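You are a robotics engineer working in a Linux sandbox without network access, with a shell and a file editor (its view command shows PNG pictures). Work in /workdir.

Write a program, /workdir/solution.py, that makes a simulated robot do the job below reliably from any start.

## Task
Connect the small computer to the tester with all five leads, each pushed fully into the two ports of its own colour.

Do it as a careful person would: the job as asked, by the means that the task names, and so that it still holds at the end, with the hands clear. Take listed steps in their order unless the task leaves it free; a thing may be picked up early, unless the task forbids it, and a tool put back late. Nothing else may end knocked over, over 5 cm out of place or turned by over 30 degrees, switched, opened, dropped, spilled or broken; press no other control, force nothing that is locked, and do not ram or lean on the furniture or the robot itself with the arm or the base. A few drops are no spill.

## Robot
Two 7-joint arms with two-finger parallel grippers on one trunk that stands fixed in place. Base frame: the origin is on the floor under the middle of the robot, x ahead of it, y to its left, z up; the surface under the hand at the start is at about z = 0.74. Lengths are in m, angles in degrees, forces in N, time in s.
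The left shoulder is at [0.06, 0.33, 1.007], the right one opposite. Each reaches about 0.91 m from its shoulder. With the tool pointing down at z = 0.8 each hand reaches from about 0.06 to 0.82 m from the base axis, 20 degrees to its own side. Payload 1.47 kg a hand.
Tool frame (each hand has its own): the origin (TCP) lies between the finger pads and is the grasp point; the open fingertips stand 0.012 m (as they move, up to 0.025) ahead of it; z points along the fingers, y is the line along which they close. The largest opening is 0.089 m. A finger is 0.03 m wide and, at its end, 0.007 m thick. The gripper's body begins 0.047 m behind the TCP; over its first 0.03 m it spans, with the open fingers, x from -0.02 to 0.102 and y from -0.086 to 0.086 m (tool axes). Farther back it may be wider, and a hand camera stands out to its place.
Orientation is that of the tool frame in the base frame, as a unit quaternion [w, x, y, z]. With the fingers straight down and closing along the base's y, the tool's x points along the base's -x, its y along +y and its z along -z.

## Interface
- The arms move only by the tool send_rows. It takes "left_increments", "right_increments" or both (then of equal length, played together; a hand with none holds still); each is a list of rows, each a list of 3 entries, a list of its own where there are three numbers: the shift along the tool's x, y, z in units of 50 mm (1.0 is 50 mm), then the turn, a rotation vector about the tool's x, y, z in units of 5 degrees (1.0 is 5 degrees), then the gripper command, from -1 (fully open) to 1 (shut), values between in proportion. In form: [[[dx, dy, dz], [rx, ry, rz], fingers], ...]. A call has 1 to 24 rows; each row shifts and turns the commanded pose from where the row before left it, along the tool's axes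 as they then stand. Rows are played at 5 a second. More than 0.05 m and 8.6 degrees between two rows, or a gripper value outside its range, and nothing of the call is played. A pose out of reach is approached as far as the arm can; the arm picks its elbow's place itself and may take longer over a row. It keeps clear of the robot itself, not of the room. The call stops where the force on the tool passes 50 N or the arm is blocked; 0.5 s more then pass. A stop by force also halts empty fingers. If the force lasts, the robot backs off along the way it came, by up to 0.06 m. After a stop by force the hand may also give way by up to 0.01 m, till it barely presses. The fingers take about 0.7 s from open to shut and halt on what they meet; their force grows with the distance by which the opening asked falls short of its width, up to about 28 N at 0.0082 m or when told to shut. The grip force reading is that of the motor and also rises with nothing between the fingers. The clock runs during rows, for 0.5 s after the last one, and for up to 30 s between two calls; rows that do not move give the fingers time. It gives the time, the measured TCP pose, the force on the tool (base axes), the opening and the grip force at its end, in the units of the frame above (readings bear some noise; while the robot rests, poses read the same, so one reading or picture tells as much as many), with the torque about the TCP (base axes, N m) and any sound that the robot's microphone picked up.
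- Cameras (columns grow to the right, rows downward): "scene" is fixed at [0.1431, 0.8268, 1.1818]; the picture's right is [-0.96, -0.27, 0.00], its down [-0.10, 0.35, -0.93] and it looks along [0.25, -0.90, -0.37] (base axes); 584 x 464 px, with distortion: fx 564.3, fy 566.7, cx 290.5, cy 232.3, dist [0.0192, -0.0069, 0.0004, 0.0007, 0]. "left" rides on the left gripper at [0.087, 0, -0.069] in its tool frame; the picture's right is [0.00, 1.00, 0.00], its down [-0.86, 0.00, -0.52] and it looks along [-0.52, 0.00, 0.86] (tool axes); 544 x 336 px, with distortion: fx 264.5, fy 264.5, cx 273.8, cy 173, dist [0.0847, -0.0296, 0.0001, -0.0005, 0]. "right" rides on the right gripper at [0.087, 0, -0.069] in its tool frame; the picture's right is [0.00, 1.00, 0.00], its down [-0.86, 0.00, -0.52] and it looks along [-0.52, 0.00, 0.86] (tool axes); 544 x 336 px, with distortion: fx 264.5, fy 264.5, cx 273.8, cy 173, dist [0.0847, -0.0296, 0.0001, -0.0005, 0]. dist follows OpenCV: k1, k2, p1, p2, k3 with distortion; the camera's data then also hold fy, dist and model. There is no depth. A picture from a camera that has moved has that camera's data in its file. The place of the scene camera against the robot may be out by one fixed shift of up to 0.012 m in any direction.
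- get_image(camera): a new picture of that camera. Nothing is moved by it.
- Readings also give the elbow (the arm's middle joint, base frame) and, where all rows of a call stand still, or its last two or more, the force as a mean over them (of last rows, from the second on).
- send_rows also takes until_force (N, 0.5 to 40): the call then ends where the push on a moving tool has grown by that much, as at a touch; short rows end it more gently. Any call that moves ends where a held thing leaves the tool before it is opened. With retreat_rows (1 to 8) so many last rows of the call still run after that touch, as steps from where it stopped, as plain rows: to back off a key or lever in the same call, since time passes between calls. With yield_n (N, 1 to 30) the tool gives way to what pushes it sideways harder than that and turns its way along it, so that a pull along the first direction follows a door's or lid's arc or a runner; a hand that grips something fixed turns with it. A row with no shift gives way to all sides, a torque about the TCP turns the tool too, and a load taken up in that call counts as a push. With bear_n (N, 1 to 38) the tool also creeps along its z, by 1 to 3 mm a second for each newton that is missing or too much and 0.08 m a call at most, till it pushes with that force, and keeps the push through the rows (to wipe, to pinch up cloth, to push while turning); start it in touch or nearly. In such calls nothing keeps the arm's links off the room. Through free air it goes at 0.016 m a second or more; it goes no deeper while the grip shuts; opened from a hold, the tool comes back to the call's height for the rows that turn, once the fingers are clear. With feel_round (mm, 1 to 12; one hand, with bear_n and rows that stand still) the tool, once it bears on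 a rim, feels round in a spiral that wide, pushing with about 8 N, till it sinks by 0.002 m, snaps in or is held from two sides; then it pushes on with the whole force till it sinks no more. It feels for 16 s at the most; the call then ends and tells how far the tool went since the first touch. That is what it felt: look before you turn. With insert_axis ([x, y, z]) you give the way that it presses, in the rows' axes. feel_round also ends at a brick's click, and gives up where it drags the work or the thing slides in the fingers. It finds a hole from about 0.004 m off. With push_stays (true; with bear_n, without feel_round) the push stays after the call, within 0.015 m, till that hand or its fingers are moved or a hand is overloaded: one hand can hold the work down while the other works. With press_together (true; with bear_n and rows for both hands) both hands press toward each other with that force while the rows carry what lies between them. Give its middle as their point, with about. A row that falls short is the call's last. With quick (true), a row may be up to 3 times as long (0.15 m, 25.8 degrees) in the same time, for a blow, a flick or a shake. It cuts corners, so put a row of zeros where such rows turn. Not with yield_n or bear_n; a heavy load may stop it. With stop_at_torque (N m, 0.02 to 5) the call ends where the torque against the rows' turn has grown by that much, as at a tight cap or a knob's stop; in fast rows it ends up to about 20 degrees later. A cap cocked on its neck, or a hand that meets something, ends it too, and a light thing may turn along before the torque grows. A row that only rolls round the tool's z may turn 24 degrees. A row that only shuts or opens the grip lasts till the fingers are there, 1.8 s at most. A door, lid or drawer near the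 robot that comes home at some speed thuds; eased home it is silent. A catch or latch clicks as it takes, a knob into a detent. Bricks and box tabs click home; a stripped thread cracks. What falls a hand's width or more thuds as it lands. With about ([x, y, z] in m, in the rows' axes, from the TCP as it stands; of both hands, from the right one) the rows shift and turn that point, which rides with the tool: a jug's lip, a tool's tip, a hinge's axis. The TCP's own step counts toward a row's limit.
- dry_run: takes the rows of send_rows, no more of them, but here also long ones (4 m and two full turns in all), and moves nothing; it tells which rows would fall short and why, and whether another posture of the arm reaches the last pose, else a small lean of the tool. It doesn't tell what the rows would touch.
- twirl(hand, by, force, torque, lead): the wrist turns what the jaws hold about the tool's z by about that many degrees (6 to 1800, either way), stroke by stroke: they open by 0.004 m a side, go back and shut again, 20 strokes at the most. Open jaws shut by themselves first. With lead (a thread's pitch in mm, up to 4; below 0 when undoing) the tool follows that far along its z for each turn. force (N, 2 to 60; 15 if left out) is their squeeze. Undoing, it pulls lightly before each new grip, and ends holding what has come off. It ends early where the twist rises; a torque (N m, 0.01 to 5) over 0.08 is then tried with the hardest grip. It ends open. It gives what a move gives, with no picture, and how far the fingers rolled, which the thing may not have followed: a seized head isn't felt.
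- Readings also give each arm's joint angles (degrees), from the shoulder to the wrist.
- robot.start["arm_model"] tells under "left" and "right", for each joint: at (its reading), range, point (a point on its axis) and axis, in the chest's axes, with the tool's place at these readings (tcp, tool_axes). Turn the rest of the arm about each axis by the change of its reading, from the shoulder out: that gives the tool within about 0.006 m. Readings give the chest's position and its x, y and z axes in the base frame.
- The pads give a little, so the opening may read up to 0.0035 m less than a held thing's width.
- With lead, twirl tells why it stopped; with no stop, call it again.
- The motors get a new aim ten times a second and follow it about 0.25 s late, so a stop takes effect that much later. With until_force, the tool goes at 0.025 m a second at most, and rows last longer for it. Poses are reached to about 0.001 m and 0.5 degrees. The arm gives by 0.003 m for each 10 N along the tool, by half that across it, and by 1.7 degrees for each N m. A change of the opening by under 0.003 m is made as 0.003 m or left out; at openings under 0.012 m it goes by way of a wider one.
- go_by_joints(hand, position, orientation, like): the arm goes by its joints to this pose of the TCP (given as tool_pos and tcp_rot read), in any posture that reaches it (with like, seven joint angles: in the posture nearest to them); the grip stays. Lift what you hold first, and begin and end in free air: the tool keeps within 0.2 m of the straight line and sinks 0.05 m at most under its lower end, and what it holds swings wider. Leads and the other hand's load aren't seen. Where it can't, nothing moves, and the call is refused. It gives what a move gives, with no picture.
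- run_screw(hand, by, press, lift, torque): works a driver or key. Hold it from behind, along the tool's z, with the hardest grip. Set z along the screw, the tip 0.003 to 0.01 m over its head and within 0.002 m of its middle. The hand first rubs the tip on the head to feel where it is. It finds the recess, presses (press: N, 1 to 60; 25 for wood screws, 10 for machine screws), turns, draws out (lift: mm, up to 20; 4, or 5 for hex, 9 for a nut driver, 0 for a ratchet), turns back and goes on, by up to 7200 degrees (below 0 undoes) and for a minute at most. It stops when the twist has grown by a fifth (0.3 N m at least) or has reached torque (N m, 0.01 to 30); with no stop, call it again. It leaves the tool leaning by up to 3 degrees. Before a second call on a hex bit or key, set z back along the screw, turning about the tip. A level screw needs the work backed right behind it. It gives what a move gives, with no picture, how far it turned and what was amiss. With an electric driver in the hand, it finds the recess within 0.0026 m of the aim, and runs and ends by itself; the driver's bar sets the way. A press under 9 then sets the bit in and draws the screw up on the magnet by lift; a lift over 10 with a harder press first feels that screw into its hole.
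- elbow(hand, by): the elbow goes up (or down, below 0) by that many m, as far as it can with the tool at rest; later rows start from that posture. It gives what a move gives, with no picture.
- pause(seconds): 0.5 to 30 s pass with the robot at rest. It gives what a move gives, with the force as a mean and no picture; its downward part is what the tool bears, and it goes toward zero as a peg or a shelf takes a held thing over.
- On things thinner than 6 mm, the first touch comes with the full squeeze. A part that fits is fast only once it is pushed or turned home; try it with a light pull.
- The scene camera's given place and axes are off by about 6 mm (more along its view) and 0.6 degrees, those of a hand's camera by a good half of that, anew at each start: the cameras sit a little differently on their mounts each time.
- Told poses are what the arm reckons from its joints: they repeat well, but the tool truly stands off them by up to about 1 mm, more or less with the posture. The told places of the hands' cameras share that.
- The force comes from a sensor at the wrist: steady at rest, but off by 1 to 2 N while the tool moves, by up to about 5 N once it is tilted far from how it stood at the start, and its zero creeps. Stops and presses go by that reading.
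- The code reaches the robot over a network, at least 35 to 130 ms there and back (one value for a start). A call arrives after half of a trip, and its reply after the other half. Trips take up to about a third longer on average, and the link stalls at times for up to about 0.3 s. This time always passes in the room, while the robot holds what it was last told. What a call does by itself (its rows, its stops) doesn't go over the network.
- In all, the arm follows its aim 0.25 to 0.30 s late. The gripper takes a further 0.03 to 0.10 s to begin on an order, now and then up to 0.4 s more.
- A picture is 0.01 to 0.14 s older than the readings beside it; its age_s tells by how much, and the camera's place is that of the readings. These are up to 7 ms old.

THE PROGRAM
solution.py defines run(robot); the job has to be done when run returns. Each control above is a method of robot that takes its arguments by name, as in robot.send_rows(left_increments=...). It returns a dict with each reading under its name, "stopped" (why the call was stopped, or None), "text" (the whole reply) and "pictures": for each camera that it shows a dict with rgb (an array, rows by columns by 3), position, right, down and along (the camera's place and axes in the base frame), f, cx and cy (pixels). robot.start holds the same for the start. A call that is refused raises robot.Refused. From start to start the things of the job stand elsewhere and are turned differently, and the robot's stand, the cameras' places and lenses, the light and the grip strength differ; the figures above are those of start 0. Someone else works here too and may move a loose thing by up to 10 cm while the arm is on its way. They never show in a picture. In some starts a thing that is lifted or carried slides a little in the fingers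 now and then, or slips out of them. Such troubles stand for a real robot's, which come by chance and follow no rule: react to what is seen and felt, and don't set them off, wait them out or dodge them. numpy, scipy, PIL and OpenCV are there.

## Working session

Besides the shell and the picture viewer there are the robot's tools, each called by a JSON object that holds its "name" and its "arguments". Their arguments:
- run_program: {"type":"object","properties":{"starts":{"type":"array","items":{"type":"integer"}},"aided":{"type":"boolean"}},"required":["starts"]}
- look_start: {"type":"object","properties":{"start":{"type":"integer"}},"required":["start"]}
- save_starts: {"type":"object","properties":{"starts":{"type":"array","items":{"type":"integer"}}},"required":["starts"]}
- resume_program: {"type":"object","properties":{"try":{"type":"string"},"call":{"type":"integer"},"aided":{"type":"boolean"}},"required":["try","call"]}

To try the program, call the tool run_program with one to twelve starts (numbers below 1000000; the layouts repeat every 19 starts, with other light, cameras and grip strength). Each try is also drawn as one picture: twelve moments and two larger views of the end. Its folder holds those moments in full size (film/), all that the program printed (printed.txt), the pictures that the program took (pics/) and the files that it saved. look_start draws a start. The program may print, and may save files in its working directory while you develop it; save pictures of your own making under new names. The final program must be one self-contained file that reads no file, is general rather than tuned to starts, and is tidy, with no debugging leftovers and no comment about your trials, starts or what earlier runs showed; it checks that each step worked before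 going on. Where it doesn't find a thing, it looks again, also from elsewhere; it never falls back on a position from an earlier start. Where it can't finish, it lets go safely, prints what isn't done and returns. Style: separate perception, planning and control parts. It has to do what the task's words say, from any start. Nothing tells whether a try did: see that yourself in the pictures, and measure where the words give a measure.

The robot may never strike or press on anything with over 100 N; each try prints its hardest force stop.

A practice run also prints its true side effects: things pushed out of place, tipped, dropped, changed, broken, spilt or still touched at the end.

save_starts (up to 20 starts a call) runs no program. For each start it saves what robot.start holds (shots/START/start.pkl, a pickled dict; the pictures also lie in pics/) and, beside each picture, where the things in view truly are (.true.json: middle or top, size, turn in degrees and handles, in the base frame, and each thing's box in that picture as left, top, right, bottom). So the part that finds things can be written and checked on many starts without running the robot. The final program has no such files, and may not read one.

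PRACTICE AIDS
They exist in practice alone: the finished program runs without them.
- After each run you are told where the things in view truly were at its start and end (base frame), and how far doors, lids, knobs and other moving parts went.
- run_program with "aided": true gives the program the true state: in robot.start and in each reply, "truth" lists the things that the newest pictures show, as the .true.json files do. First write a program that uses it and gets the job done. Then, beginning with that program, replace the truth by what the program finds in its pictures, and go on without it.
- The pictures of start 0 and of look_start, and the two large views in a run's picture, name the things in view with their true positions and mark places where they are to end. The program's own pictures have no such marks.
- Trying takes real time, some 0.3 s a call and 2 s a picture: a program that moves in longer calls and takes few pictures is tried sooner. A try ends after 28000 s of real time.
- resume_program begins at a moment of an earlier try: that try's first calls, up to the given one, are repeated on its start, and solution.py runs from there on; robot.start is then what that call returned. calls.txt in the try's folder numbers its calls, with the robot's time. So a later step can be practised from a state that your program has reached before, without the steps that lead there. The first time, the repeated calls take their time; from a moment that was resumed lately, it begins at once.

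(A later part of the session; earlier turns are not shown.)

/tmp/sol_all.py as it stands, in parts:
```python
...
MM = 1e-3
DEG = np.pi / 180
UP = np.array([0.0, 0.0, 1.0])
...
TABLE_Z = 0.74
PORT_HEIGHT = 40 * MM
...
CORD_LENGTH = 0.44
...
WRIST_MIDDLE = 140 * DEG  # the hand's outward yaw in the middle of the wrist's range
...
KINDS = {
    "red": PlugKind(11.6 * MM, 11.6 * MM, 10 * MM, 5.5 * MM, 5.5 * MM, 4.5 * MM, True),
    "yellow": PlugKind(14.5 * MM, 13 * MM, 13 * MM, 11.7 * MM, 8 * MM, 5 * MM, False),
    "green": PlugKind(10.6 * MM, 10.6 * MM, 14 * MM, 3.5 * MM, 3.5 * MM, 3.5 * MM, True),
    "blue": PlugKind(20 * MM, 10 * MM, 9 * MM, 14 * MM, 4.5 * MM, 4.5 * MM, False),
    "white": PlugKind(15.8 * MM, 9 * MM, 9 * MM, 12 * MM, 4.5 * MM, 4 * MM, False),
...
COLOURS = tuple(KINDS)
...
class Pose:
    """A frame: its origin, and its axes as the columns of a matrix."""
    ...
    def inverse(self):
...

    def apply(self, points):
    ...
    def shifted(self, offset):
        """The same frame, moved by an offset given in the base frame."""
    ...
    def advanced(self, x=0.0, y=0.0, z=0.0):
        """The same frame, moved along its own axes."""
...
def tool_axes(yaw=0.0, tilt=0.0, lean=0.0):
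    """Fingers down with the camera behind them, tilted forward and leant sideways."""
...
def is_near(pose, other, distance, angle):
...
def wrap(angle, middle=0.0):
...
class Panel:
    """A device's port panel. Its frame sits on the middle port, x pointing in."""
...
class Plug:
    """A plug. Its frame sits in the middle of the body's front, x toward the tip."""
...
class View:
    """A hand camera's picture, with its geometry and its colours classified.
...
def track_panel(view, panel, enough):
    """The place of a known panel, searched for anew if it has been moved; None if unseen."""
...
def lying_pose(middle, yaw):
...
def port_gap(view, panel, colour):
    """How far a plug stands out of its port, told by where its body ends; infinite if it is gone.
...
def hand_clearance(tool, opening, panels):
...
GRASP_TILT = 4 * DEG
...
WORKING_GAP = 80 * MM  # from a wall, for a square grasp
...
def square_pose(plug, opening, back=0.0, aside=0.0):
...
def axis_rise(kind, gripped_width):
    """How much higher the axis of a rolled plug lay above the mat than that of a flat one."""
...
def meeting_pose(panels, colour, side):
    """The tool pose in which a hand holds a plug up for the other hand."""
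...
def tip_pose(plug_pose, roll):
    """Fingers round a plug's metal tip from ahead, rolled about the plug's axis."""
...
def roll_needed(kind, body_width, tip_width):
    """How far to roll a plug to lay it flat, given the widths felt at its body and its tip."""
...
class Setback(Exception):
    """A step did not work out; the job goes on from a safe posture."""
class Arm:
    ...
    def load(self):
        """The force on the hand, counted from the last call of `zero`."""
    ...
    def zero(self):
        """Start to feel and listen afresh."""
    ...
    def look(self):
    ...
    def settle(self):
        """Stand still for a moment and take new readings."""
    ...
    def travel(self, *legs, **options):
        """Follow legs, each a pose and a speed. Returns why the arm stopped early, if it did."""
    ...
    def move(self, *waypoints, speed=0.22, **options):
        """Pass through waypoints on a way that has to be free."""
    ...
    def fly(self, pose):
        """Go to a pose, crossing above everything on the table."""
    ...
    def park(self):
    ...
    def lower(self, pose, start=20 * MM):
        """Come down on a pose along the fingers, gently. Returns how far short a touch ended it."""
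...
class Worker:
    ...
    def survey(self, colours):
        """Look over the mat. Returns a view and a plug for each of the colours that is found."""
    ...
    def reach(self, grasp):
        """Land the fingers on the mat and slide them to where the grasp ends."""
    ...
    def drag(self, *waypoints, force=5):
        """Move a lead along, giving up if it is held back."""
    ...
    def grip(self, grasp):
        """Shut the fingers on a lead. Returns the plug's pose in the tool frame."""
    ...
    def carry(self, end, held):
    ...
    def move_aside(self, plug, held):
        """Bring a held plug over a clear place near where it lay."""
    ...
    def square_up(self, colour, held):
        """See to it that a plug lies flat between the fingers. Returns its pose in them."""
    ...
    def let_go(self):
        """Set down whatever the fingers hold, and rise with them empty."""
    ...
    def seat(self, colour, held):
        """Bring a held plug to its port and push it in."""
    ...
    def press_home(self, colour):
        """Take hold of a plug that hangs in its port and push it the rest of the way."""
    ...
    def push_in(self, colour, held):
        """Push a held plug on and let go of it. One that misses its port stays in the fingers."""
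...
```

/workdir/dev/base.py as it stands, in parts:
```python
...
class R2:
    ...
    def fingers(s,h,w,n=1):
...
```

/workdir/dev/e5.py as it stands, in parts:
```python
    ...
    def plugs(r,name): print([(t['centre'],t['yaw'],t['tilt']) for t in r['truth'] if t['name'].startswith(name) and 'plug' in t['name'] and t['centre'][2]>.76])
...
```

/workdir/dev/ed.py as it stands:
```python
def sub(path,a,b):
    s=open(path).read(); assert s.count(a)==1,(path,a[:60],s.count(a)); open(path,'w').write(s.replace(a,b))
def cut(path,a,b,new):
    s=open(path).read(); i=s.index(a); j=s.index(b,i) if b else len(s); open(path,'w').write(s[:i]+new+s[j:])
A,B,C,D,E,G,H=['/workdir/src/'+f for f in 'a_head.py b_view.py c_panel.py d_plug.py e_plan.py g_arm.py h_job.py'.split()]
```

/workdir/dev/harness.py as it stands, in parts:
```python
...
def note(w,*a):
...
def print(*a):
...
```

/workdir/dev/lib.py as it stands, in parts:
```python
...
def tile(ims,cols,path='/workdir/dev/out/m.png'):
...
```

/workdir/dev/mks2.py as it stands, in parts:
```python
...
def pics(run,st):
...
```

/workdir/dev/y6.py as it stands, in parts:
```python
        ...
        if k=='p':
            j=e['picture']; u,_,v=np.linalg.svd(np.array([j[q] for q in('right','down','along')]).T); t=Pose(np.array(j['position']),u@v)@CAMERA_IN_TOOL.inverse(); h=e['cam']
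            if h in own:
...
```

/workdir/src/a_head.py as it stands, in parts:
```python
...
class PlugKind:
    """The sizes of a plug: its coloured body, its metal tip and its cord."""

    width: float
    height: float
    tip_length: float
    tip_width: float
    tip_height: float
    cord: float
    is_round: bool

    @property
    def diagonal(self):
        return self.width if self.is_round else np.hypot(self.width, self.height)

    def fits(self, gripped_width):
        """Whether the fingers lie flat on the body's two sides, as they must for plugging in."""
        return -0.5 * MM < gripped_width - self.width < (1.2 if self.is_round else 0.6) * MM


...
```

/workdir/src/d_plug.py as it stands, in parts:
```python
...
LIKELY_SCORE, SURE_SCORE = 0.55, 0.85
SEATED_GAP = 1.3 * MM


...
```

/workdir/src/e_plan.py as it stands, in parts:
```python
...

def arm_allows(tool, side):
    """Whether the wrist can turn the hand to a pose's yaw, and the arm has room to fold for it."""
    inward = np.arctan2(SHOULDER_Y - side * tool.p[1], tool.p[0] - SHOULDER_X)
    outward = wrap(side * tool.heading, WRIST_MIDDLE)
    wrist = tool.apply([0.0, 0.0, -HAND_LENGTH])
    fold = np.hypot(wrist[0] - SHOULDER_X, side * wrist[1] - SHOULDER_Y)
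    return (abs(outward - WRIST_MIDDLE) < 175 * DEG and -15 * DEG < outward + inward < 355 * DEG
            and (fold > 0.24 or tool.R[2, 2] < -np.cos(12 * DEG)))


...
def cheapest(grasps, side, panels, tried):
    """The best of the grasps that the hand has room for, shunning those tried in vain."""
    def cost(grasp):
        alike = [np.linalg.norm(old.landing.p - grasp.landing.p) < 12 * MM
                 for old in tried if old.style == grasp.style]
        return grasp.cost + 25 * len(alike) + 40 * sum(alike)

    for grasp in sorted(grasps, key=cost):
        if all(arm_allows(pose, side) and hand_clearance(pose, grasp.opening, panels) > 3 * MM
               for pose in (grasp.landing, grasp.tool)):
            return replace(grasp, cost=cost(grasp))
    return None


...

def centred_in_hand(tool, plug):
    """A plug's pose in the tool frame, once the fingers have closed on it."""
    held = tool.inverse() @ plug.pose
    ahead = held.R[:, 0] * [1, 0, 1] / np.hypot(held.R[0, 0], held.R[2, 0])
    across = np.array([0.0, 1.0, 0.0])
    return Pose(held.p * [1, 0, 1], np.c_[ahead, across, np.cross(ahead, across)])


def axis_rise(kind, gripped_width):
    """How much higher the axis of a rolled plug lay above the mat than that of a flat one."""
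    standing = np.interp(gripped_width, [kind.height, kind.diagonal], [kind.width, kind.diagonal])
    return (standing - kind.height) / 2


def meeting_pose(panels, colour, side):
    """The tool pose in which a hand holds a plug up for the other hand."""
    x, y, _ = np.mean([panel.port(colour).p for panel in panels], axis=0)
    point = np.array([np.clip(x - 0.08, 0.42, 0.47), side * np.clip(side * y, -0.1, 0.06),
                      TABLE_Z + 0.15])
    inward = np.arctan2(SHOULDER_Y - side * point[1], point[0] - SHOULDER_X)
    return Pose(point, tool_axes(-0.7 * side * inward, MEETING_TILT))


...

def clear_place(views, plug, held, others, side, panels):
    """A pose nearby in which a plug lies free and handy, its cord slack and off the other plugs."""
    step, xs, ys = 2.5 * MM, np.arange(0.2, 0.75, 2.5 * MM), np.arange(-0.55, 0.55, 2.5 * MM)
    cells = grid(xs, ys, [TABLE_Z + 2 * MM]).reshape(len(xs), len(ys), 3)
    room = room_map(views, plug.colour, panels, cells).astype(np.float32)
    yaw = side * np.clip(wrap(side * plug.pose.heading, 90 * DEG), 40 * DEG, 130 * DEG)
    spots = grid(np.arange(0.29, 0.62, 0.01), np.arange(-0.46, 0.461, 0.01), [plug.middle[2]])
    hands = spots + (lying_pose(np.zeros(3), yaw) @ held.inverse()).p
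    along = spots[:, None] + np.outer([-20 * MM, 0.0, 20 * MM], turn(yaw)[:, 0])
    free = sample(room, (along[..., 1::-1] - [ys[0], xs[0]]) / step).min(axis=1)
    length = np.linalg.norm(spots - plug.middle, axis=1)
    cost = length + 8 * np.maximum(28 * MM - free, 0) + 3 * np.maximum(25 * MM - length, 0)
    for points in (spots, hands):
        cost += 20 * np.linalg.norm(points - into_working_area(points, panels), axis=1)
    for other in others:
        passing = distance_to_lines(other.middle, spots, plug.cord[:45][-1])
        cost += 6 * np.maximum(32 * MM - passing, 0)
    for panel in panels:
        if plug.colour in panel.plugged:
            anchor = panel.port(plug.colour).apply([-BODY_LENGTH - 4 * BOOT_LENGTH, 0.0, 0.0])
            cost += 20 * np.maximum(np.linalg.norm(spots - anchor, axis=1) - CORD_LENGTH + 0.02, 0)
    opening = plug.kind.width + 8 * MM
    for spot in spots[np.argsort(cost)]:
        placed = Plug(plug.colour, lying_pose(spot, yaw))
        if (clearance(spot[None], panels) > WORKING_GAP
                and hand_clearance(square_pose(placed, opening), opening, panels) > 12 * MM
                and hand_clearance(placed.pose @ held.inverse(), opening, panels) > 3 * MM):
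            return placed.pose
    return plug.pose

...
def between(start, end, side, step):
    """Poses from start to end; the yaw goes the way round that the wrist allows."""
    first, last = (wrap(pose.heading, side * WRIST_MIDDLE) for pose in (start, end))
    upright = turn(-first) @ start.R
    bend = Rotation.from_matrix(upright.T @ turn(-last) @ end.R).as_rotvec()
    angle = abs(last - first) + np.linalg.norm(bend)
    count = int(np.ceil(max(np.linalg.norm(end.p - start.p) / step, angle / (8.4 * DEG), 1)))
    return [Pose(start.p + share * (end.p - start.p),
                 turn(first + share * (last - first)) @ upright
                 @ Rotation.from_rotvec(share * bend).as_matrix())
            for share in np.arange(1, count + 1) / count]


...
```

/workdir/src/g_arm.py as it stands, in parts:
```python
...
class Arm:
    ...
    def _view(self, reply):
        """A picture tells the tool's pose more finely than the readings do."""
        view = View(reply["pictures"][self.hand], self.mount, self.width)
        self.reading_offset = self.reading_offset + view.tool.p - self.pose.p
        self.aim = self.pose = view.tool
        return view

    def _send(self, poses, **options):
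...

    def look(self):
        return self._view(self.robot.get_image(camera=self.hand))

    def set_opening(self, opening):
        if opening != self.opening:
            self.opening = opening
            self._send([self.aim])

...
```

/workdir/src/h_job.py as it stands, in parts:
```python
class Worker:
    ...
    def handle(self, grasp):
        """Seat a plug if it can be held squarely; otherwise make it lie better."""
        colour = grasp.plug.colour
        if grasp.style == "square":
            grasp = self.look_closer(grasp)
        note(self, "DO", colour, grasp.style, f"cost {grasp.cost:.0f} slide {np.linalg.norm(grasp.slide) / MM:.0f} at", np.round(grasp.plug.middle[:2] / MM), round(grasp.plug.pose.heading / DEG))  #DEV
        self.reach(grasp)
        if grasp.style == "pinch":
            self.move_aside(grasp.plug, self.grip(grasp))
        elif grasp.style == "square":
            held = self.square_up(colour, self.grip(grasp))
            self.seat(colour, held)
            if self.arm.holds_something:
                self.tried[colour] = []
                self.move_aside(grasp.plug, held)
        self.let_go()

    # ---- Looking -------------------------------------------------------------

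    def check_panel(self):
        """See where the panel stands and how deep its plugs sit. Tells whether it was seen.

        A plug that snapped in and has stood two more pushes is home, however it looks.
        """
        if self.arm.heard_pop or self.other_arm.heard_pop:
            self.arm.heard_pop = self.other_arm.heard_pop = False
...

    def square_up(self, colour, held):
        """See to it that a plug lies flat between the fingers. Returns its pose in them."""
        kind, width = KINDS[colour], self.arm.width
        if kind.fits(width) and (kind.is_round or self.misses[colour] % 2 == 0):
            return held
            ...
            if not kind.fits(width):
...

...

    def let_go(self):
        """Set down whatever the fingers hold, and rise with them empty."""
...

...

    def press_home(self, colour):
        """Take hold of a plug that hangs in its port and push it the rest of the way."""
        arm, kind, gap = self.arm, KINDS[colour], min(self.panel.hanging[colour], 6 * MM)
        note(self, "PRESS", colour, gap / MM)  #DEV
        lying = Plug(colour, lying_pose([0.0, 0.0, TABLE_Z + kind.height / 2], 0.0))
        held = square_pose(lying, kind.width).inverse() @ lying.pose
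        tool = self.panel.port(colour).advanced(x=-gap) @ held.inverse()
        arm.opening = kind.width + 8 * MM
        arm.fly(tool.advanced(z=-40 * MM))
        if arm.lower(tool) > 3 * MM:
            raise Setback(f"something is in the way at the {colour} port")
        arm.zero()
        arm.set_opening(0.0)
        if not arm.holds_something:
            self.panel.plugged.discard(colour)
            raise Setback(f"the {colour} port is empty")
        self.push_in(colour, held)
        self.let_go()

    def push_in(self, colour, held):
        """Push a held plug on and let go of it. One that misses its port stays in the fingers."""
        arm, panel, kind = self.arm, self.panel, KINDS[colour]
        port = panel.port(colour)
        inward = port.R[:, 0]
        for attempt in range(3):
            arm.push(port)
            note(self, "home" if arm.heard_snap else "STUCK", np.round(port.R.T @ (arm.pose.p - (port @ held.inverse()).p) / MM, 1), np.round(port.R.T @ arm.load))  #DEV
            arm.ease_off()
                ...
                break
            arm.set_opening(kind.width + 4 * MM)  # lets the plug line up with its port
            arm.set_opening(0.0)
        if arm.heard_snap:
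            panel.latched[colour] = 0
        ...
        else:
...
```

```bash
cd /workdir/dev; python v5.py 029 5 2.5 180,70,340,200 125:387 125:403 125:405 125:407 125:414 125:425 125:438 125:526 125:528 125:552 >/dev/null; sed -n '395,440p;530,552p' ../runs/029_start125/calls.txt | awk '{printf "%s:%.1f%s ", $1,$2-p,($4=="get_image"?"*":""); p=$2}'; python - <<'E'
from mks2 import *
P={n:j for n,c,j in pics('029',125)}; m,pp=pickle.load(open('out/cal125.pkl','rb')); p=Panel(pp[1][0],pp[1][1],.122)
print()
for n in (372,387,403,405,407,414,416,418,425,427,429,438,440,442,455,476,516,526,528,530,552):
    v=View(P[n],m[1]); pl=track_panel(v,p,50)
    if pl is not None: p.place=pl
    print(n,np.round(p.place*[1e3,1e3,1e3,57.3],1),[round(port_gap(v,p,c)/MM,1) for c in COLOURS])
E
```

```text
395:634.6* 396:4.6 397:1.4 398:2.0 399:3.8 400:0.9 401:6.7 402:3.4 403:0.1* 404:1.9 405:0.0* 406:2.1 407:0.1* 408:2.0 409:1.0 410:2.0 411:5.1 412:1.2 413:1.2 414:0.0* 415:1.9 416:0.1* 417:2.0 418:0.1* 419:2.0 420:1.0 421:1.8 422:5.0 423:1.0 424:1.2 425:0.1* 426:1.8 427:0.1* 428:2.0 429:0.1* 430:2.1 431:1.0 432:1.9 433:1.4 434:1.0 435:3.2 436:3.0 437:1.2 438:0.0* 439:1.9 440:0.1* 530:151.3* 531:2.1 532:1.0 533:2.0 534:1.0 535:1.0 536:1.0 537:1.0 538:1.0 539:1.0 540:1.0 541:1.0 542:1.0 543:1.0 544:1.0 545:1.0 546:1.2 547:1.0 548:1.0 549:5.2 550:1.0 551:1.5 552:0.1* 
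372 [ 483.3 -221.6  780.     1.8] [np.float64(-0.5), np.float64(0.5), inf, np.float64(-0.5), np.float64(0.0)]
387 [ 483.2 -221.6  780.     1.7] [np.float64(1.0), np.float64(0.5), inf, np.float64(0.0), np.float64(0.0)]
403 [ 483.3 -221.5  780.     1.8] [np.float64(0.5), np.float64(0.5), inf, np.float64(2.5), np.float64(0.0)]
405 [ 483.2 -221.5  780.     1.9] [np.float64(1.0), np.float64(1.0), inf, np.float64(3.0), np.float64(0.0)]
407 [ 483.3 -221.2  780.     1.8] [np.float64(1.5), np.float64(0.5), inf, np.float64(3.0), np.float64(0.5)]
414 [ 483.2 -221.7  780.     1.8] [np.float64(0.5), np.float64(0.5), inf, np.float64(3.0), np.float64(-0.5)]
416 [ 482.9 -221.6  780.     1.9] [np.float64(1.0), np.float64(1.0), inf, np.float64(3.0), np.float64(-0.5)]
418 [ 483.4 -221.4  780.     1.8] [np.float64(1.0), np.float64(0.5), inf, np.float64(3.5), np.float64(-0.5)]
425 [ 483.5 -221.7  780.     1.8] [np.float64(1.0), np.float64(0.0), inf, np.float64(3.0), np.float64(-0.5)]
427 [ 483.  -221.7  780.     1.8] [np.float64(1.0), np.float64(0.5), inf, np.float64(3.0), np.float64(-0.5)]
429 [ 483.4 -221.5  780.     1.9] [np.float64(1.0), np.float64(1.0), inf, np.float64(3.0), np.float64(0.5)]
438 [ 483.5 -221.7  780.     1.7] [np.float64(0.5), np.float64(0.5), inf, np.float64(4.5), np.float64(0.0)]
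440 [ 483.2 -221.8  780.     1.9] [np.float64(1.0), np.float64(0.0), inf, np.float64(4.5), np.float64(0.0)]
442 [ 483.4 -221.4  780.     1.8] [np.float64(2.0), np.float64(1.0), inf, np.float64(4.5), np.float64(0.0)]
455 [ 483.5 -221.7  780.     1.7] [np.float64(1.0), np.float64(1.0), inf, np.float64(4.5), np.float64(0.0)]
476 [ 483.3 -221.7  780.     1.8] [np.float64(0.5), np.float64(1.0), inf, np.float64(4.0), np.float64(0.5)]
516 [ 483.7 -221.5  780.     1.8] [np.float64(0.5), np.float64(0.0), np.float64(0.0), np.float64(4.0), np.float64(0.0)]
526 [ 483.4 -221.7  780.     1.8] [np.float64(0.5), np.float64(0.5), np.float64(-0.5), np.float64(4.5), np.float64(0.0)]
528 [ 483.3 -221.5  780.     1.9] [np.float64(0.5), np.float64(1.0), np.float64(-0.5), np.float64(4.5), np.float64(1.0)]
530 [ 483.7 -221.3  780.     1.9] [np.float64(1.5), np.float64(1.5), np.float64(0.0), np.float64(4.5), np.float64(0.5)]
552 [ 483.3 -221.6  780.     1.8] [np.float64(0.5), np.float64(1.0), np.float64(0.0), np.float64(18.0), np.float64(0.5)]
```

View /workdir/dev/out/m.png

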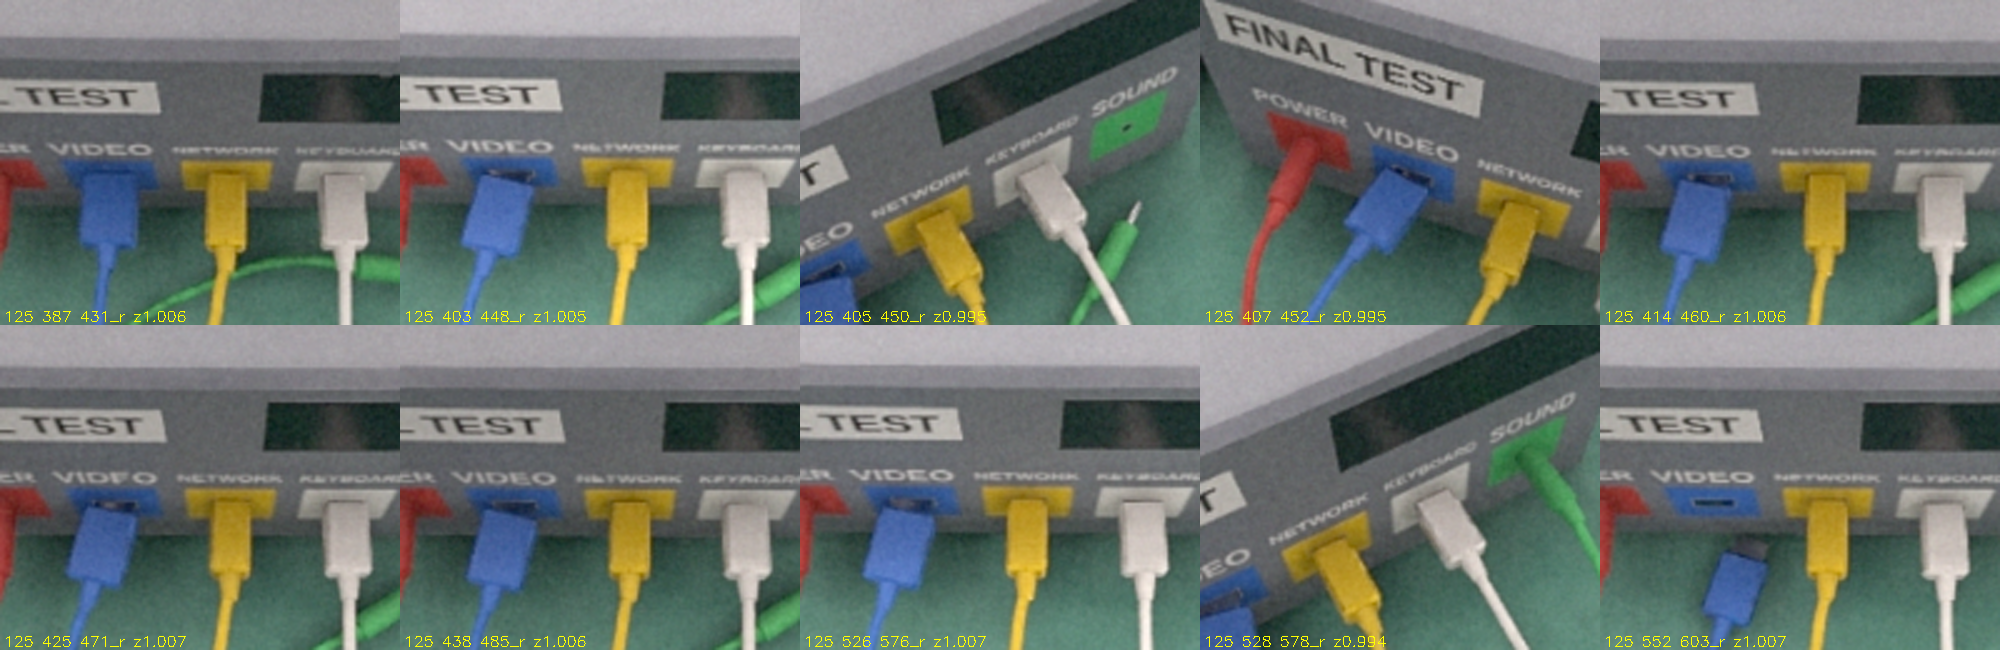

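```bash
cd /workdir/dev; python - <<'E'
from mks2 import *
ims=[]
for st,n0 in ((125,620),(118,640)):
    P=[(n,c,j) for n,c,j in pics('029',st) if n>=n0 and c=='right']
    sel=[(n,j) for n,c,j in P if j['position'][2]<.97 or (j['position'][1]>-.05 and j['position'][2]>1.02)]
    print(st,[n for n,j in sel])
    for n,j in sel[::max(1,len(sel)//9)][:10]:
        im=cv2.resize(np.ascontiguousarray(j['rgb'][::-1,::-1][:, 70:470]),None,fx=1,fy=1); cv2.putText(im,f"{st} {n}",(3,330),0,.55,(255,255,0),1); ims.append(im)
tile(ims,5)
E
sed -n '620,880p' ../runs/029_start125/calls.txt | awk '{printf "%s%.1f ", ($4=="get_image"?"["$1"]":""),$2-p; p=$2}' | sed 's/\]0\.[01]/]/g'
```

```text
125 [626, 641, 657, 680, 686, 719, 733, 749, 765, 778, 791, 805, 808, 823, 826, 841, 844, 859, 872]
118 [651, 653, 683, 700, 712, 724, 736, 752, 773, 790, 807, 809, 841, 858, 874, 895, 912]
[620]1039.1 3.5 [622] 2.1 [624] 3.2 [626] 6.0 2.4 1.2 1.7 6.5 1.4 6.8 2.1 [635] 3.5 [637] 1.8 [639] 3.1 [641] 2.6 [643] 1.7 [645] 2.9 2.6 [648] 3.4 2.2 [651] 3.5 [653] 1.8 [655] 3.1 [657] 2.5 [659] 1.7 [661] 6.0 2.2 1.2 2.1 1.0 6.5 2.6 3.0 1.0 6.6 1.0 2.8 [674] 3.5 [676] 1.9 [678] 3.0 [680] 2.5 [682] 1.7 [684] 2.9 [686] 0.9 1.0 1.2 1.9 1.0 11.5 0.8 2.8 3.7 1.0 2.0 1.0 1.0 3.8 1.0 1.0 1.0 1.6 2.8 2.8 1.8 5.0 1.0 6.5 1.2 2.1 [713] 3.5 [715] 2.0 [717] 3.1 [719] 5.3 1.2 2.5 3.0 1.0 6.6 2.0 [727] 3.4 [729] 2.0 [731] 3.0 [733] 5.7 2.2 1.2 1.8 6.5 1.0 1.4 6.4 2.8 [743] 4.3 [745] 2.1 [747] 3.3 [749] 5.7 2.4 1.2 2.0 2.5 6.7 1.4 6.8 2.1 [759] 3.4 [761] 2.0 [763] 3.0 [765] 2.9 1.2 1.8 6.4 1.0 4.4 [772] 3.5 [774] 1.9 [776] 3.0 [778] 2.9 4.0 3.4 [782] 2.7 2.1 [785] 3.5 [787] 2.0 [789] 3.1 [791] 5.7 1.2 2.0 3.2 1.0 6.9 2.4 [799] 3.5 [801] 2.0 [803] 2.9 [805] 5.7 1.8 [808] 1.1 1.2 1.4 6.2 1.0 1.4 6.2 2.2 [817] 3.5 [819] 2.0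 [821] 3.2 [823] 5.6 2.0 [826] 1.3 1.2 1.5 6.3 1.0 1.5 6.7 2.7 [835] 4.3 [837] 2.1 [839] 3.1 [841] 5.6 2.5 [844] 1.2 1.2 1.5 6.3 1.0 1.4 7.2 2.1 [853] 3.5 [855] 1.8 [857] 3.1 [859] 3.1 1.2 1.5 6.2 1.0 4.2 [866] 3.4 [868] 1.8 [870] 3.1 [872] 4.6 1.2 1.6 6.4 1.0 1.8 [879] 2.0 
```

View /workdir/dev/out/m.png

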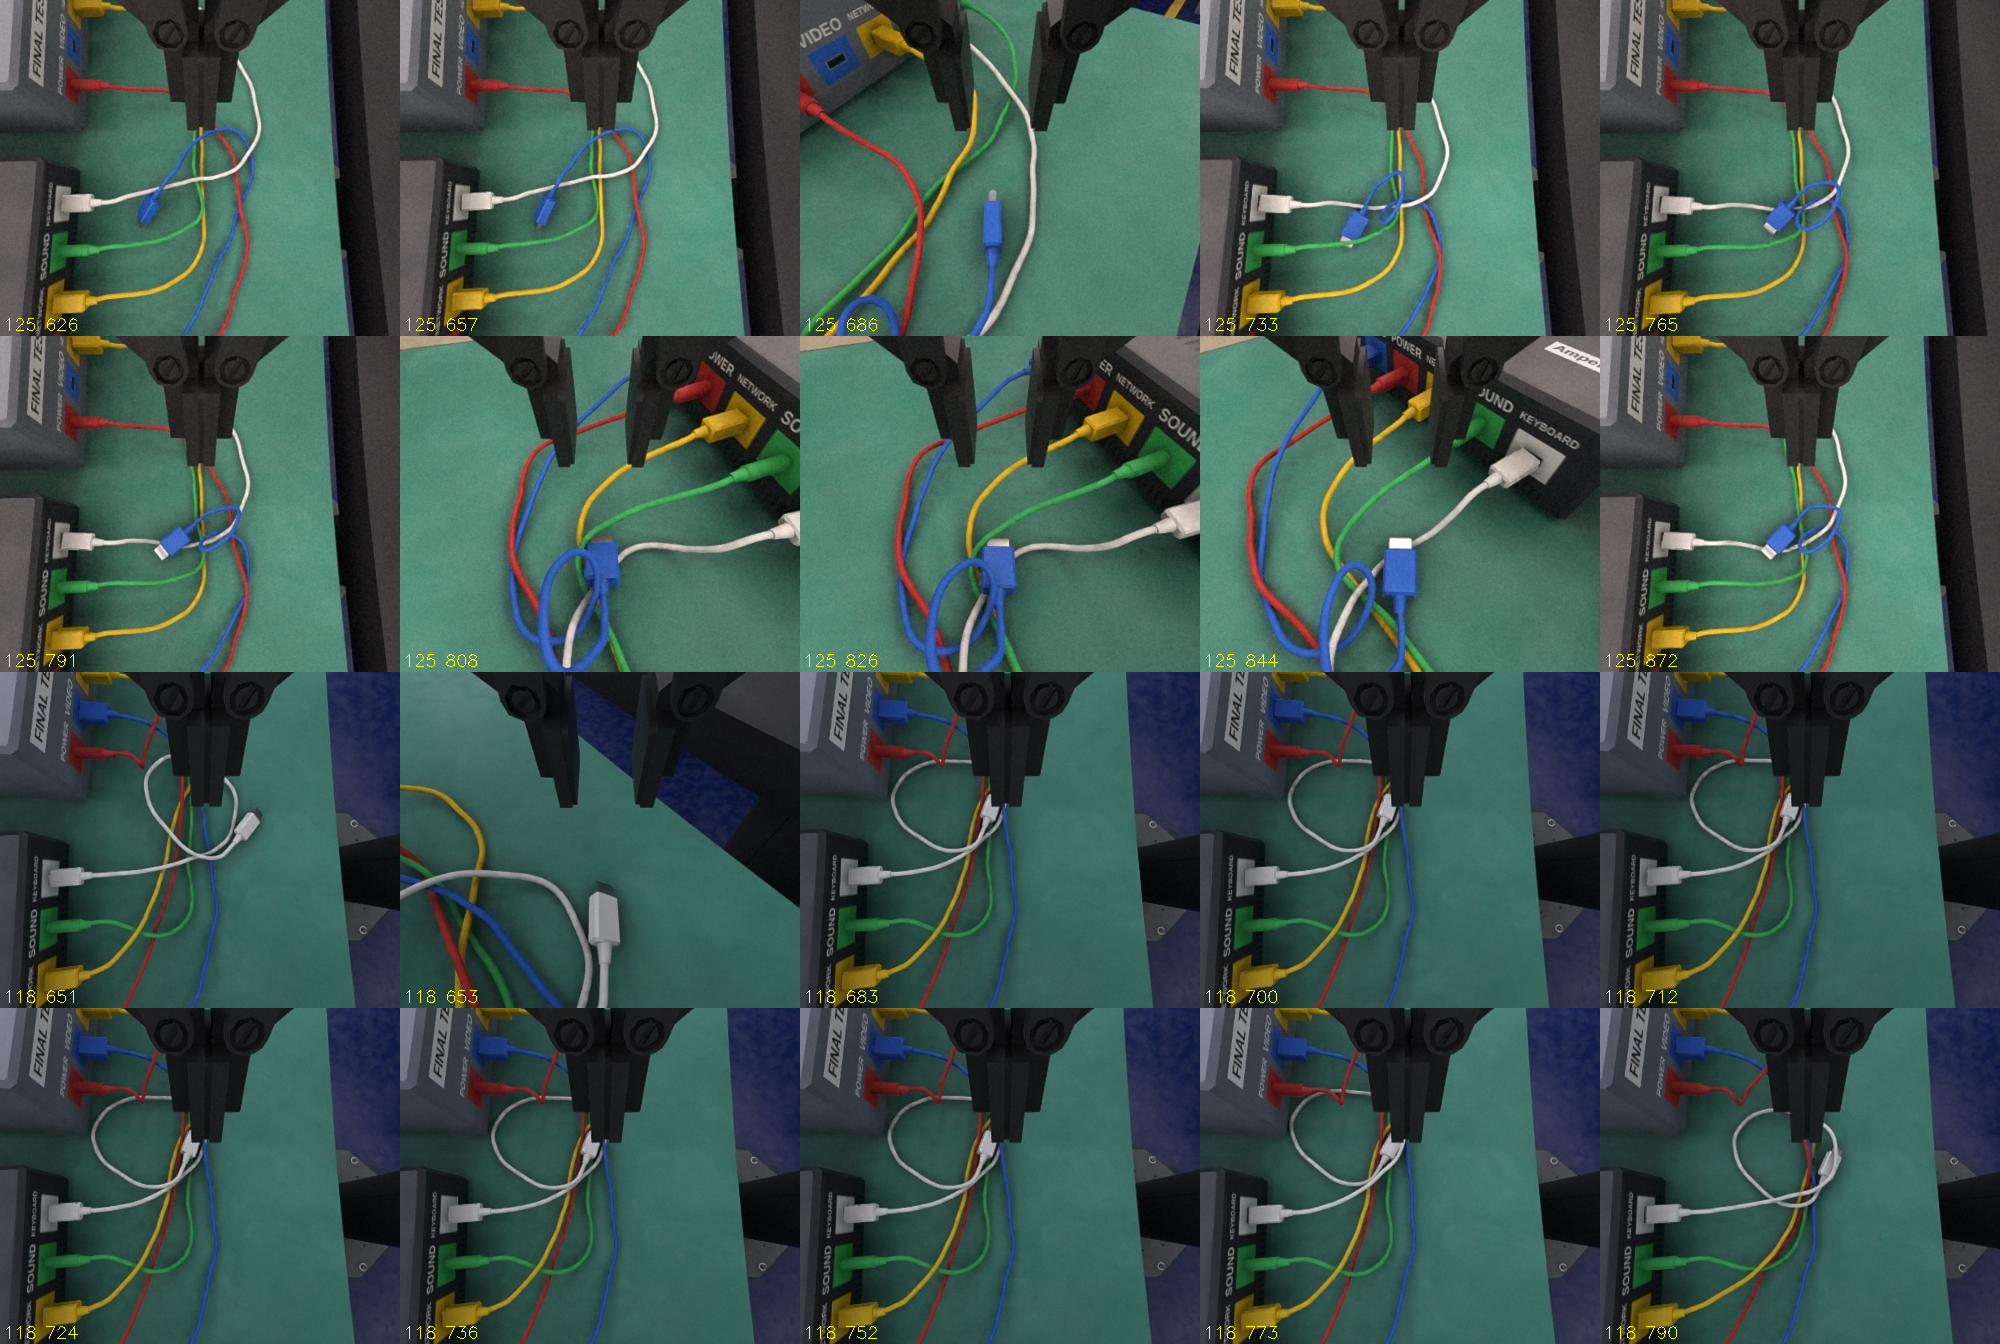

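```bash
cd /workdir/dev; cp -r ../src src_029; python - <<'E'
from ed import *
# ---- planning
cut(E,'def axis_rise(','def meeting_pose(','''def axis_rise(kind, gripped_width):
    """How much higher the axis of a rolled plug lay above the mat than that of a flat one."""
    slant = np.arccos(min(gripped_width / kind.diagonal, 1.0))
    roll = np.arctan2(kind.height, kind.width) + slant * np.sign(kind.width - gripped_width)
    return (kind.width * np.sin(roll) + kind.height * np.cos(roll) - kind.height) / 2


''')
sub(E,'''def arm_allows(tool, side):
''','''def outward_yaw(pose, side):
    """A pose's yaw toward a hand's own side, counted within the wrist's range."""
    return wrap(side * pose.heading, WRIST_MIDDLE)


def arm_allows(tool, side):
''')
sub(E,'''    outward = wrap(side * tool.heading, WRIST_MIDDLE)
''','''    outward = outward_yaw(tool, side)
''')
sub(E,'''    """The best of the grasps that the hand has room for, shunning those tried in vain."""
    def cost(grasp):
        alike = [np.linalg.norm(old.landing.p - grasp.landing.p) < 12 * MM
                 for old in tried if old.style == grasp.style]
        return grasp.cost + 25 * len(alike) + 40 * sum(alike)
''','''    """The best of the grasps that the hand has room for.

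    It shuns those that were tried in vain, and those from which the wrist would
    have to turn the plug the long way round, which puts a loop in its cord.
    """
    def cost(grasp):
        alike = [np.linalg.norm(old.landing.p - grasp.landing.p) < 12 * MM
                 for old in tried if old.style == grasp.style]
        looping = grasp.style != "rake" and all(outward_yaw(pose, side) > 250 * DEG
                                                for pose in (grasp.plug.pose, grasp.landing))
        return grasp.cost + 25 * len(alike) + 40 * sum(alike) + 200 * looping
''')
sub(E,'''def clear_place(views, plug, held, others, side, panels):
    """A pose nearby in which a plug lies free and handy, its cord slack and off the other plugs."""
''','''def handy_yaw(plug, held, side):
    """The yaw to lay a held plug down at: outward, as far as the wrist can turn it there."""
    outward = wrap(side * plug.pose.heading, 90 * DEG)
    hand = outward_yaw(plug.pose @ held.inverse(), side)
    turned = np.clip(hand + np.clip(outward, 40 * DEG, 130 * DEG) - outward, -25 * DEG, 305 * DEG)
    return side * (outward + turned - hand)


def clear_place(views, plug, held, others, side, panels):
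    """A pose nearby in which a plug lies free and handy.

    Its cord is to keep off the other plugs, and be neither taut nor slack enough to curl.
    """
''')
sub(E,'''    yaw = side * np.clip(wrap(side * plug.pose.heading, 90 * DEG), 40 * DEG, 130 * DEG)
''','''    yaw = handy_yaw(plug, held, side)
''')
sub(E,'''            cost += 20 * np.maximum(np.linalg.norm(spots - anchor, axis=1) - CORD_LENGTH + 0.02, 0)
''','''            slack = CORD_LENGTH - np.linalg.norm(spots - anchor, axis=1)
            cost += 20 * np.maximum(0.02 - slack, 0) + 2 * np.maximum(slack - 0.11, 0)
''')
sub(E,'''    first, last = (wrap(pose.heading, side * WRIST_MIDDLE) for pose in (start, end))
''','''    first, last = (side * outward_yaw(pose, side) for pose in (start, end))
''')
sub(E,'''def centred_in_hand(tool, plug):''','''def pressing_hold(colour):
    """The pose in the tool frame of a plug taken in its port: deep, since it may droop."""
    lying = Plug(colour, lying_pose([0.0, 0.0, TABLE_Z + KINDS[colour].height / 2], 0.0))
    return square_pose(lying, lying.kind.width).shifted(-4 * MM * UP).inverse() @ lying.pose


def centred_in_hand(tool, plug):''')
sub(D,'SEATED_GAP = 1.3 * MM\n','SEATED_GAP, LOOSE_GAP = 1.3 * MM, 2.7 * MM\n')
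sub(A,'''    def fits(self, gripped_width):''','''    @property
    def is_nearly_square(self):
        """Whether a grip on its top and bottom can be mistaken for one on its sides."""
        return not self.is_round and self.width - self.height < 3 * MM

    def fits(self, gripped_width):''')
# ---- arm
sub(G,'''            return
        self.aim = self.pose
''','''            return
        self.aim = parking if is_near(self.pose, parking, 3 * MM, 1 * DEG) else self.pose
''')
sub(G,'''    def set_opening(self, opening):''','''    def regrip(self, opening):
        """Let a held thing settle between the open fingers, and shut them again."""
        self.set_opening(opening)
        self.set_opening(0.0)

    def set_opening(self, opening):''')
# ---- job
cut(H,'''        self.reach(grasp)
        if grasp.style == "pinch":''','''    # ---- Looking''','''        self.reach(grasp)
        if grasp.style == "pinch":
            self.move_aside(grasp.plug, self.grip(grasp))
        elif grasp.style == "square":
            held = self.square_up(grasp)
            if grasp.plug.kind.fits(self.arm.width):
                self.seat(colour, held)
                self.tried[colour] = []
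            if self.arm.holds_something:
                self.move_aside(grasp.plug, held)
        self.let_go()

''')
cut(H,'''    def square_up(self''','''    def let_go(self):''','''    def square_up(self, grasp):
        """Grip a plug so that it lies flat between the fingers. Returns its pose in them."""
        arm, colour, kind = self.arm, grasp.plug.colour, grasp.plug.kind
        held = self.grip(grasp)
        if not kind.fits(arm.width):
            note(self, "regrip", colour, f"{arm.width / MM:.1f}")  #DEV
            arm.set_opening(max(grasp.opening, arm.width + 4 * MM))
            held = self.grip(grasp)
        if kind.fits(arm.width) and not (kind.is_nearly_square and self.misses[colour] % 2):
            return held
        note(self, "ROLLED", colour, f"{arm.width / MM:.1f}")  #DEV
        if kind.is_round or not kind.height - MM < arm.width < kind.diagonal + MM:
            raise Setback(f"the fingers do not hold the {colour} plug squarely")
        if not kind.fits(arm.width):
            held = held.advanced(z=axis_rise(kind, arm.width))
        return self.turn_in_hand(colour, held)

    def turn_in_hand(self, colour, held):
        """Hold a plug up, and let the other hand roll it by its tip while the fingers are open.

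        A twisted cord would roll it back at once if this were done on the mat.
        Returns the plug's pose in the tool frame.
        """
        arm, helper, kind = self.arm, self.other_arm, KINDS[colour]
        meeting, wide = meeting_pose(self.panels, colour, self.side), kind.diagonal + 5 * MM
        upright = Pose(meeting.p - 20 * MM * UP, tool_axes(meeting.heading, GRASP_TILT))
        self.carry(upright, held)
        self.drag(meeting, force=8)
        arm.look()
        plug, quarter = arm.pose @ held, helper.side * 90 * DEG
        try:
            helper.opening = wide
            helper.fly(tip_pose(plug, quarter).advanced(z=-40 * MM))
            self.arm.robot.tag = "tip"  #DEV
            helper.look()
            if helper.lower(tip_pose(plug, quarter)) > 3 * MM:
                raise Setback(f"the other hand does not get at the {colour} plug")
            for roll in (quarter, 0.0):
                plug = self.feel_tip(plug, roll, wide)
            for _ in range(4):
                helper.move(tip_pose(plug, 0.0))
                helper.set_opening(0.0)
                if not helper.holds_something:
                    raise Setback(f"the other hand lost the {colour} plug")
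                body_width = arm.width
                arm.set_opening(wide)
                helper.settle()
                roll = helper.side * roll_needed(kind, body_width, helper.width)
                helper.move(*(tip_pose(plug, share * roll) for share in np.linspace(0, 1, 13)))
                arm.set_opening(0.0)
                tipw = helper.width  #DEV
                helper.set_opening(wide)
                arm.look()
                arm.settle()
                note(self, "turned", f"{roll / DEG:.0f} tip {tipw / MM:.1f} -> {arm.width / MM:.1f}")  #DEV
                held = centred_in_hand(arm.pose, Plug(colour, plug))
                if kind.fits(arm.width):
                    break
        except Setback as setback:
            print(setback)
        arm.set_opening(0.0)
        helper.set_opening(wide)
        helper.travel((helper.aim.advanced(z=-50 * MM), 0.08))
        helper.park()
        arm.travel((upright, 0.06))
        return held

    def feel_tip(self, plug, roll, opening):
        """Let the other hand grip a plug's tip, reaching deeper if it finds nothing.

        Returns the plug's pose, corrected by how far the grip drew the hand aside.
        """
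        helper = self.other_arm
        for _ in range(3):
            helper.set_opening(opening)
            helper.move(tip_pose(plug, roll))
            before, across = helper.pose.p, helper.pose.R[:, 1]
            helper.set_opening(0.0)
            note(self, "felt", f"{helper.width / MM:.1f}", (helper.pose.p - before) @ helper.pose.R / MM)  #DEV
            if helper.holds_something:
                return plug.shifted(2.5 * across * ((helper.pose.p - before) @ across))
            plug = plug.advanced(x=-2.5 * MM)
        raise Setback("the other hand does not find the plug's tip")

''')
cut(H,'''    def press_home(self''','''    def push_in(self''','''    def press_home(self, colour):
        """Take hold of a plug that hangs in its port and push it the rest of the way."""
        arm, panel, port = self.arm, self.panel, self.panel.port(colour)
        gap, held = min(panel.hanging[colour], 6 * MM), pressing_hold(colour)
        note(self, "PRESS", colour, gap / MM)  #DEV
        if gap > LOOSE_GAP:
            panel.latched.pop(colour, None)
        self.survey([])
        tool = port.advanced(x=-gap) @ held.inverse()
        arm.opening = KINDS[colour].width + 16 * MM
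        arm.fly(tool.advanced(z=-40 * MM))
        self.arm.robot.tag = "press"  #DEV
        arm.look()
        if arm.lower(tool) > 3 * MM:
            raise Setback(f"something is in the way at the {colour} port")
        arm.zero()
        arm.set_opening(0.0)
        if not arm.holds_something:
            panel.plugged.discard(colour)
            raise Setback(f"the {colour} port is empty")
        self.push_in(colour, held)
        if arm.holds_something:
            below = port.apply([-WORKING_GAP, 0.0, KINDS[colour].height / 2 - PORT_HEIGHT])
            self.move_aside(Plug(colour, lying_pose(below, port.heading)), held)
        self.let_go()

''')
sub(H,'''            arm.set_opening(kind.width + 4 * MM)  # lets the plug line up with its port
            arm.set_opening(0.0)
''','''            arm.set_opening(kind.width + 4 * MM)  # lets the plug line up with its port
            arm.set_opening(0.0)
''')
sub(G,'''    def regrip(self, opening):
        """Let a held thing settle between the open fingers, and shut them again."""
        self.set_opening(opening)
        self.set_opening(0.0)

''','')
sub(G,'''    def look(self):
''','''    def look(self):
        """Take a picture. This also clears the error that builds up in the aim on long ways."""
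''')
E
python - <<'E'
import sys; sys.path.insert(0,'/workdir/dev')
from lib import *
for c in COLOURS:
    k=KINDS[c]; print(c,[round(axis_rise(k,w*MM)/MM,1) for w in (k.height/MM,k.width/MM-.6,k.width/MM+.7,k.diagonal/MM)],end=' ')
    for cs,h in ((('green','white','yellow','blue','red'),.122),(('white','green','yellow','red','blue'),.08)):
        p=Panel(np.array([.5,0,.78,0]),cs,h,set(cs)-{c}); t=p.port(c)@pressing_hold(c).inverse()
        print(round(hand_clearance(t,k.width+16*MM,[p])/MM,1),round(hand_clearance(t.shifted(4*MM*UP),k.width+8*MM,[p])/MM,1),end=' | ')
    print()
for side in (1,-1):
  for hd in (-56,0,90,170,240):
    for flip in (0,1):
        pl=Plug('white',lying_pose([.4,0,.745],side*hd*DEG)); t=Pose(pl.middle,tool_axes(side*hd*DEG+flip*np.pi)); print((hd,flip,round(side*handy_yaw(pl,t.inverse()@pl.pose,side)/DEG)),end=' ')
  print()
E
```

```text
red [np.float64(2.4), np.float64(2.0), np.float64(2.4), np.float64(2.4)] 4.8 4.8 | 5.0 5.8 | 
yellow [np.float64(0.7), np.float64(1.2), np.float64(0.4), np.float64(3.2)] 3.5 4.8 | 5.8 5.8 | 
green [np.float64(2.2), np.float64(1.8), np.float64(2.2), np.float64(2.2)] 4.9 4.9 | 5.9 5.9 | 
blue [np.float64(5.0), np.float64(6.1), np.float64(0.7), np.float64(3.9)] 3.8 4.9 | 5.2 5.9 | 
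white [np.float64(3.4), np.float64(4.6), np.float64(0.6), np.float64(3.3)] 4.9 4.9 | 6.0 5.9 | 
(-56, 0, -55) (-56, 1, 40) (0, 0, 40) (0, 1, 40) (90, 0, 90) (90, 1, 90) (170, 0, 130) (170, 1, 155) (240, 0, 130) (240, 1, 155) 
(-56, 0, -55) (-56, 1, 40) (0, 0, 40) (0, 1, 40) (90, 0, 90) (90, 1, 90) (170, 0, 130) (170, 1, 155) (240, 0, 130) (240, 1, 155) 
```

```bash
cd /workdir; cat dev/build.sh dev/final.sh; wc -l src/*.py; ls runs | tail -5
```

```text
#!/bin/bash
# build.sh [extra files]: solution = src + extras + harness
cd /workdir; cat src/*.py "$@" dev/harness.py > solution.py; python -c "import ast;ast.parse(open('/workdir/solution.py').read())"
#!/bin/bash
# final.sh: solution = src without the development lines
cd /workdir; cat src/*.py | grep -v '#DEV$' > solution.py; python -c "import ast;ast.parse(open('/workdir/solution.py').read())"
  218 src/a_head.py
  107 src/b_view.py
  176 src/c_panel.py
  317 src/d_plug.py
  506 src/e_plan.py
  231 src/g_arm.py
  514 src/h_job.py
 2069 total
029_start128
029_start130
029_start131
030_start118
031_start118
```

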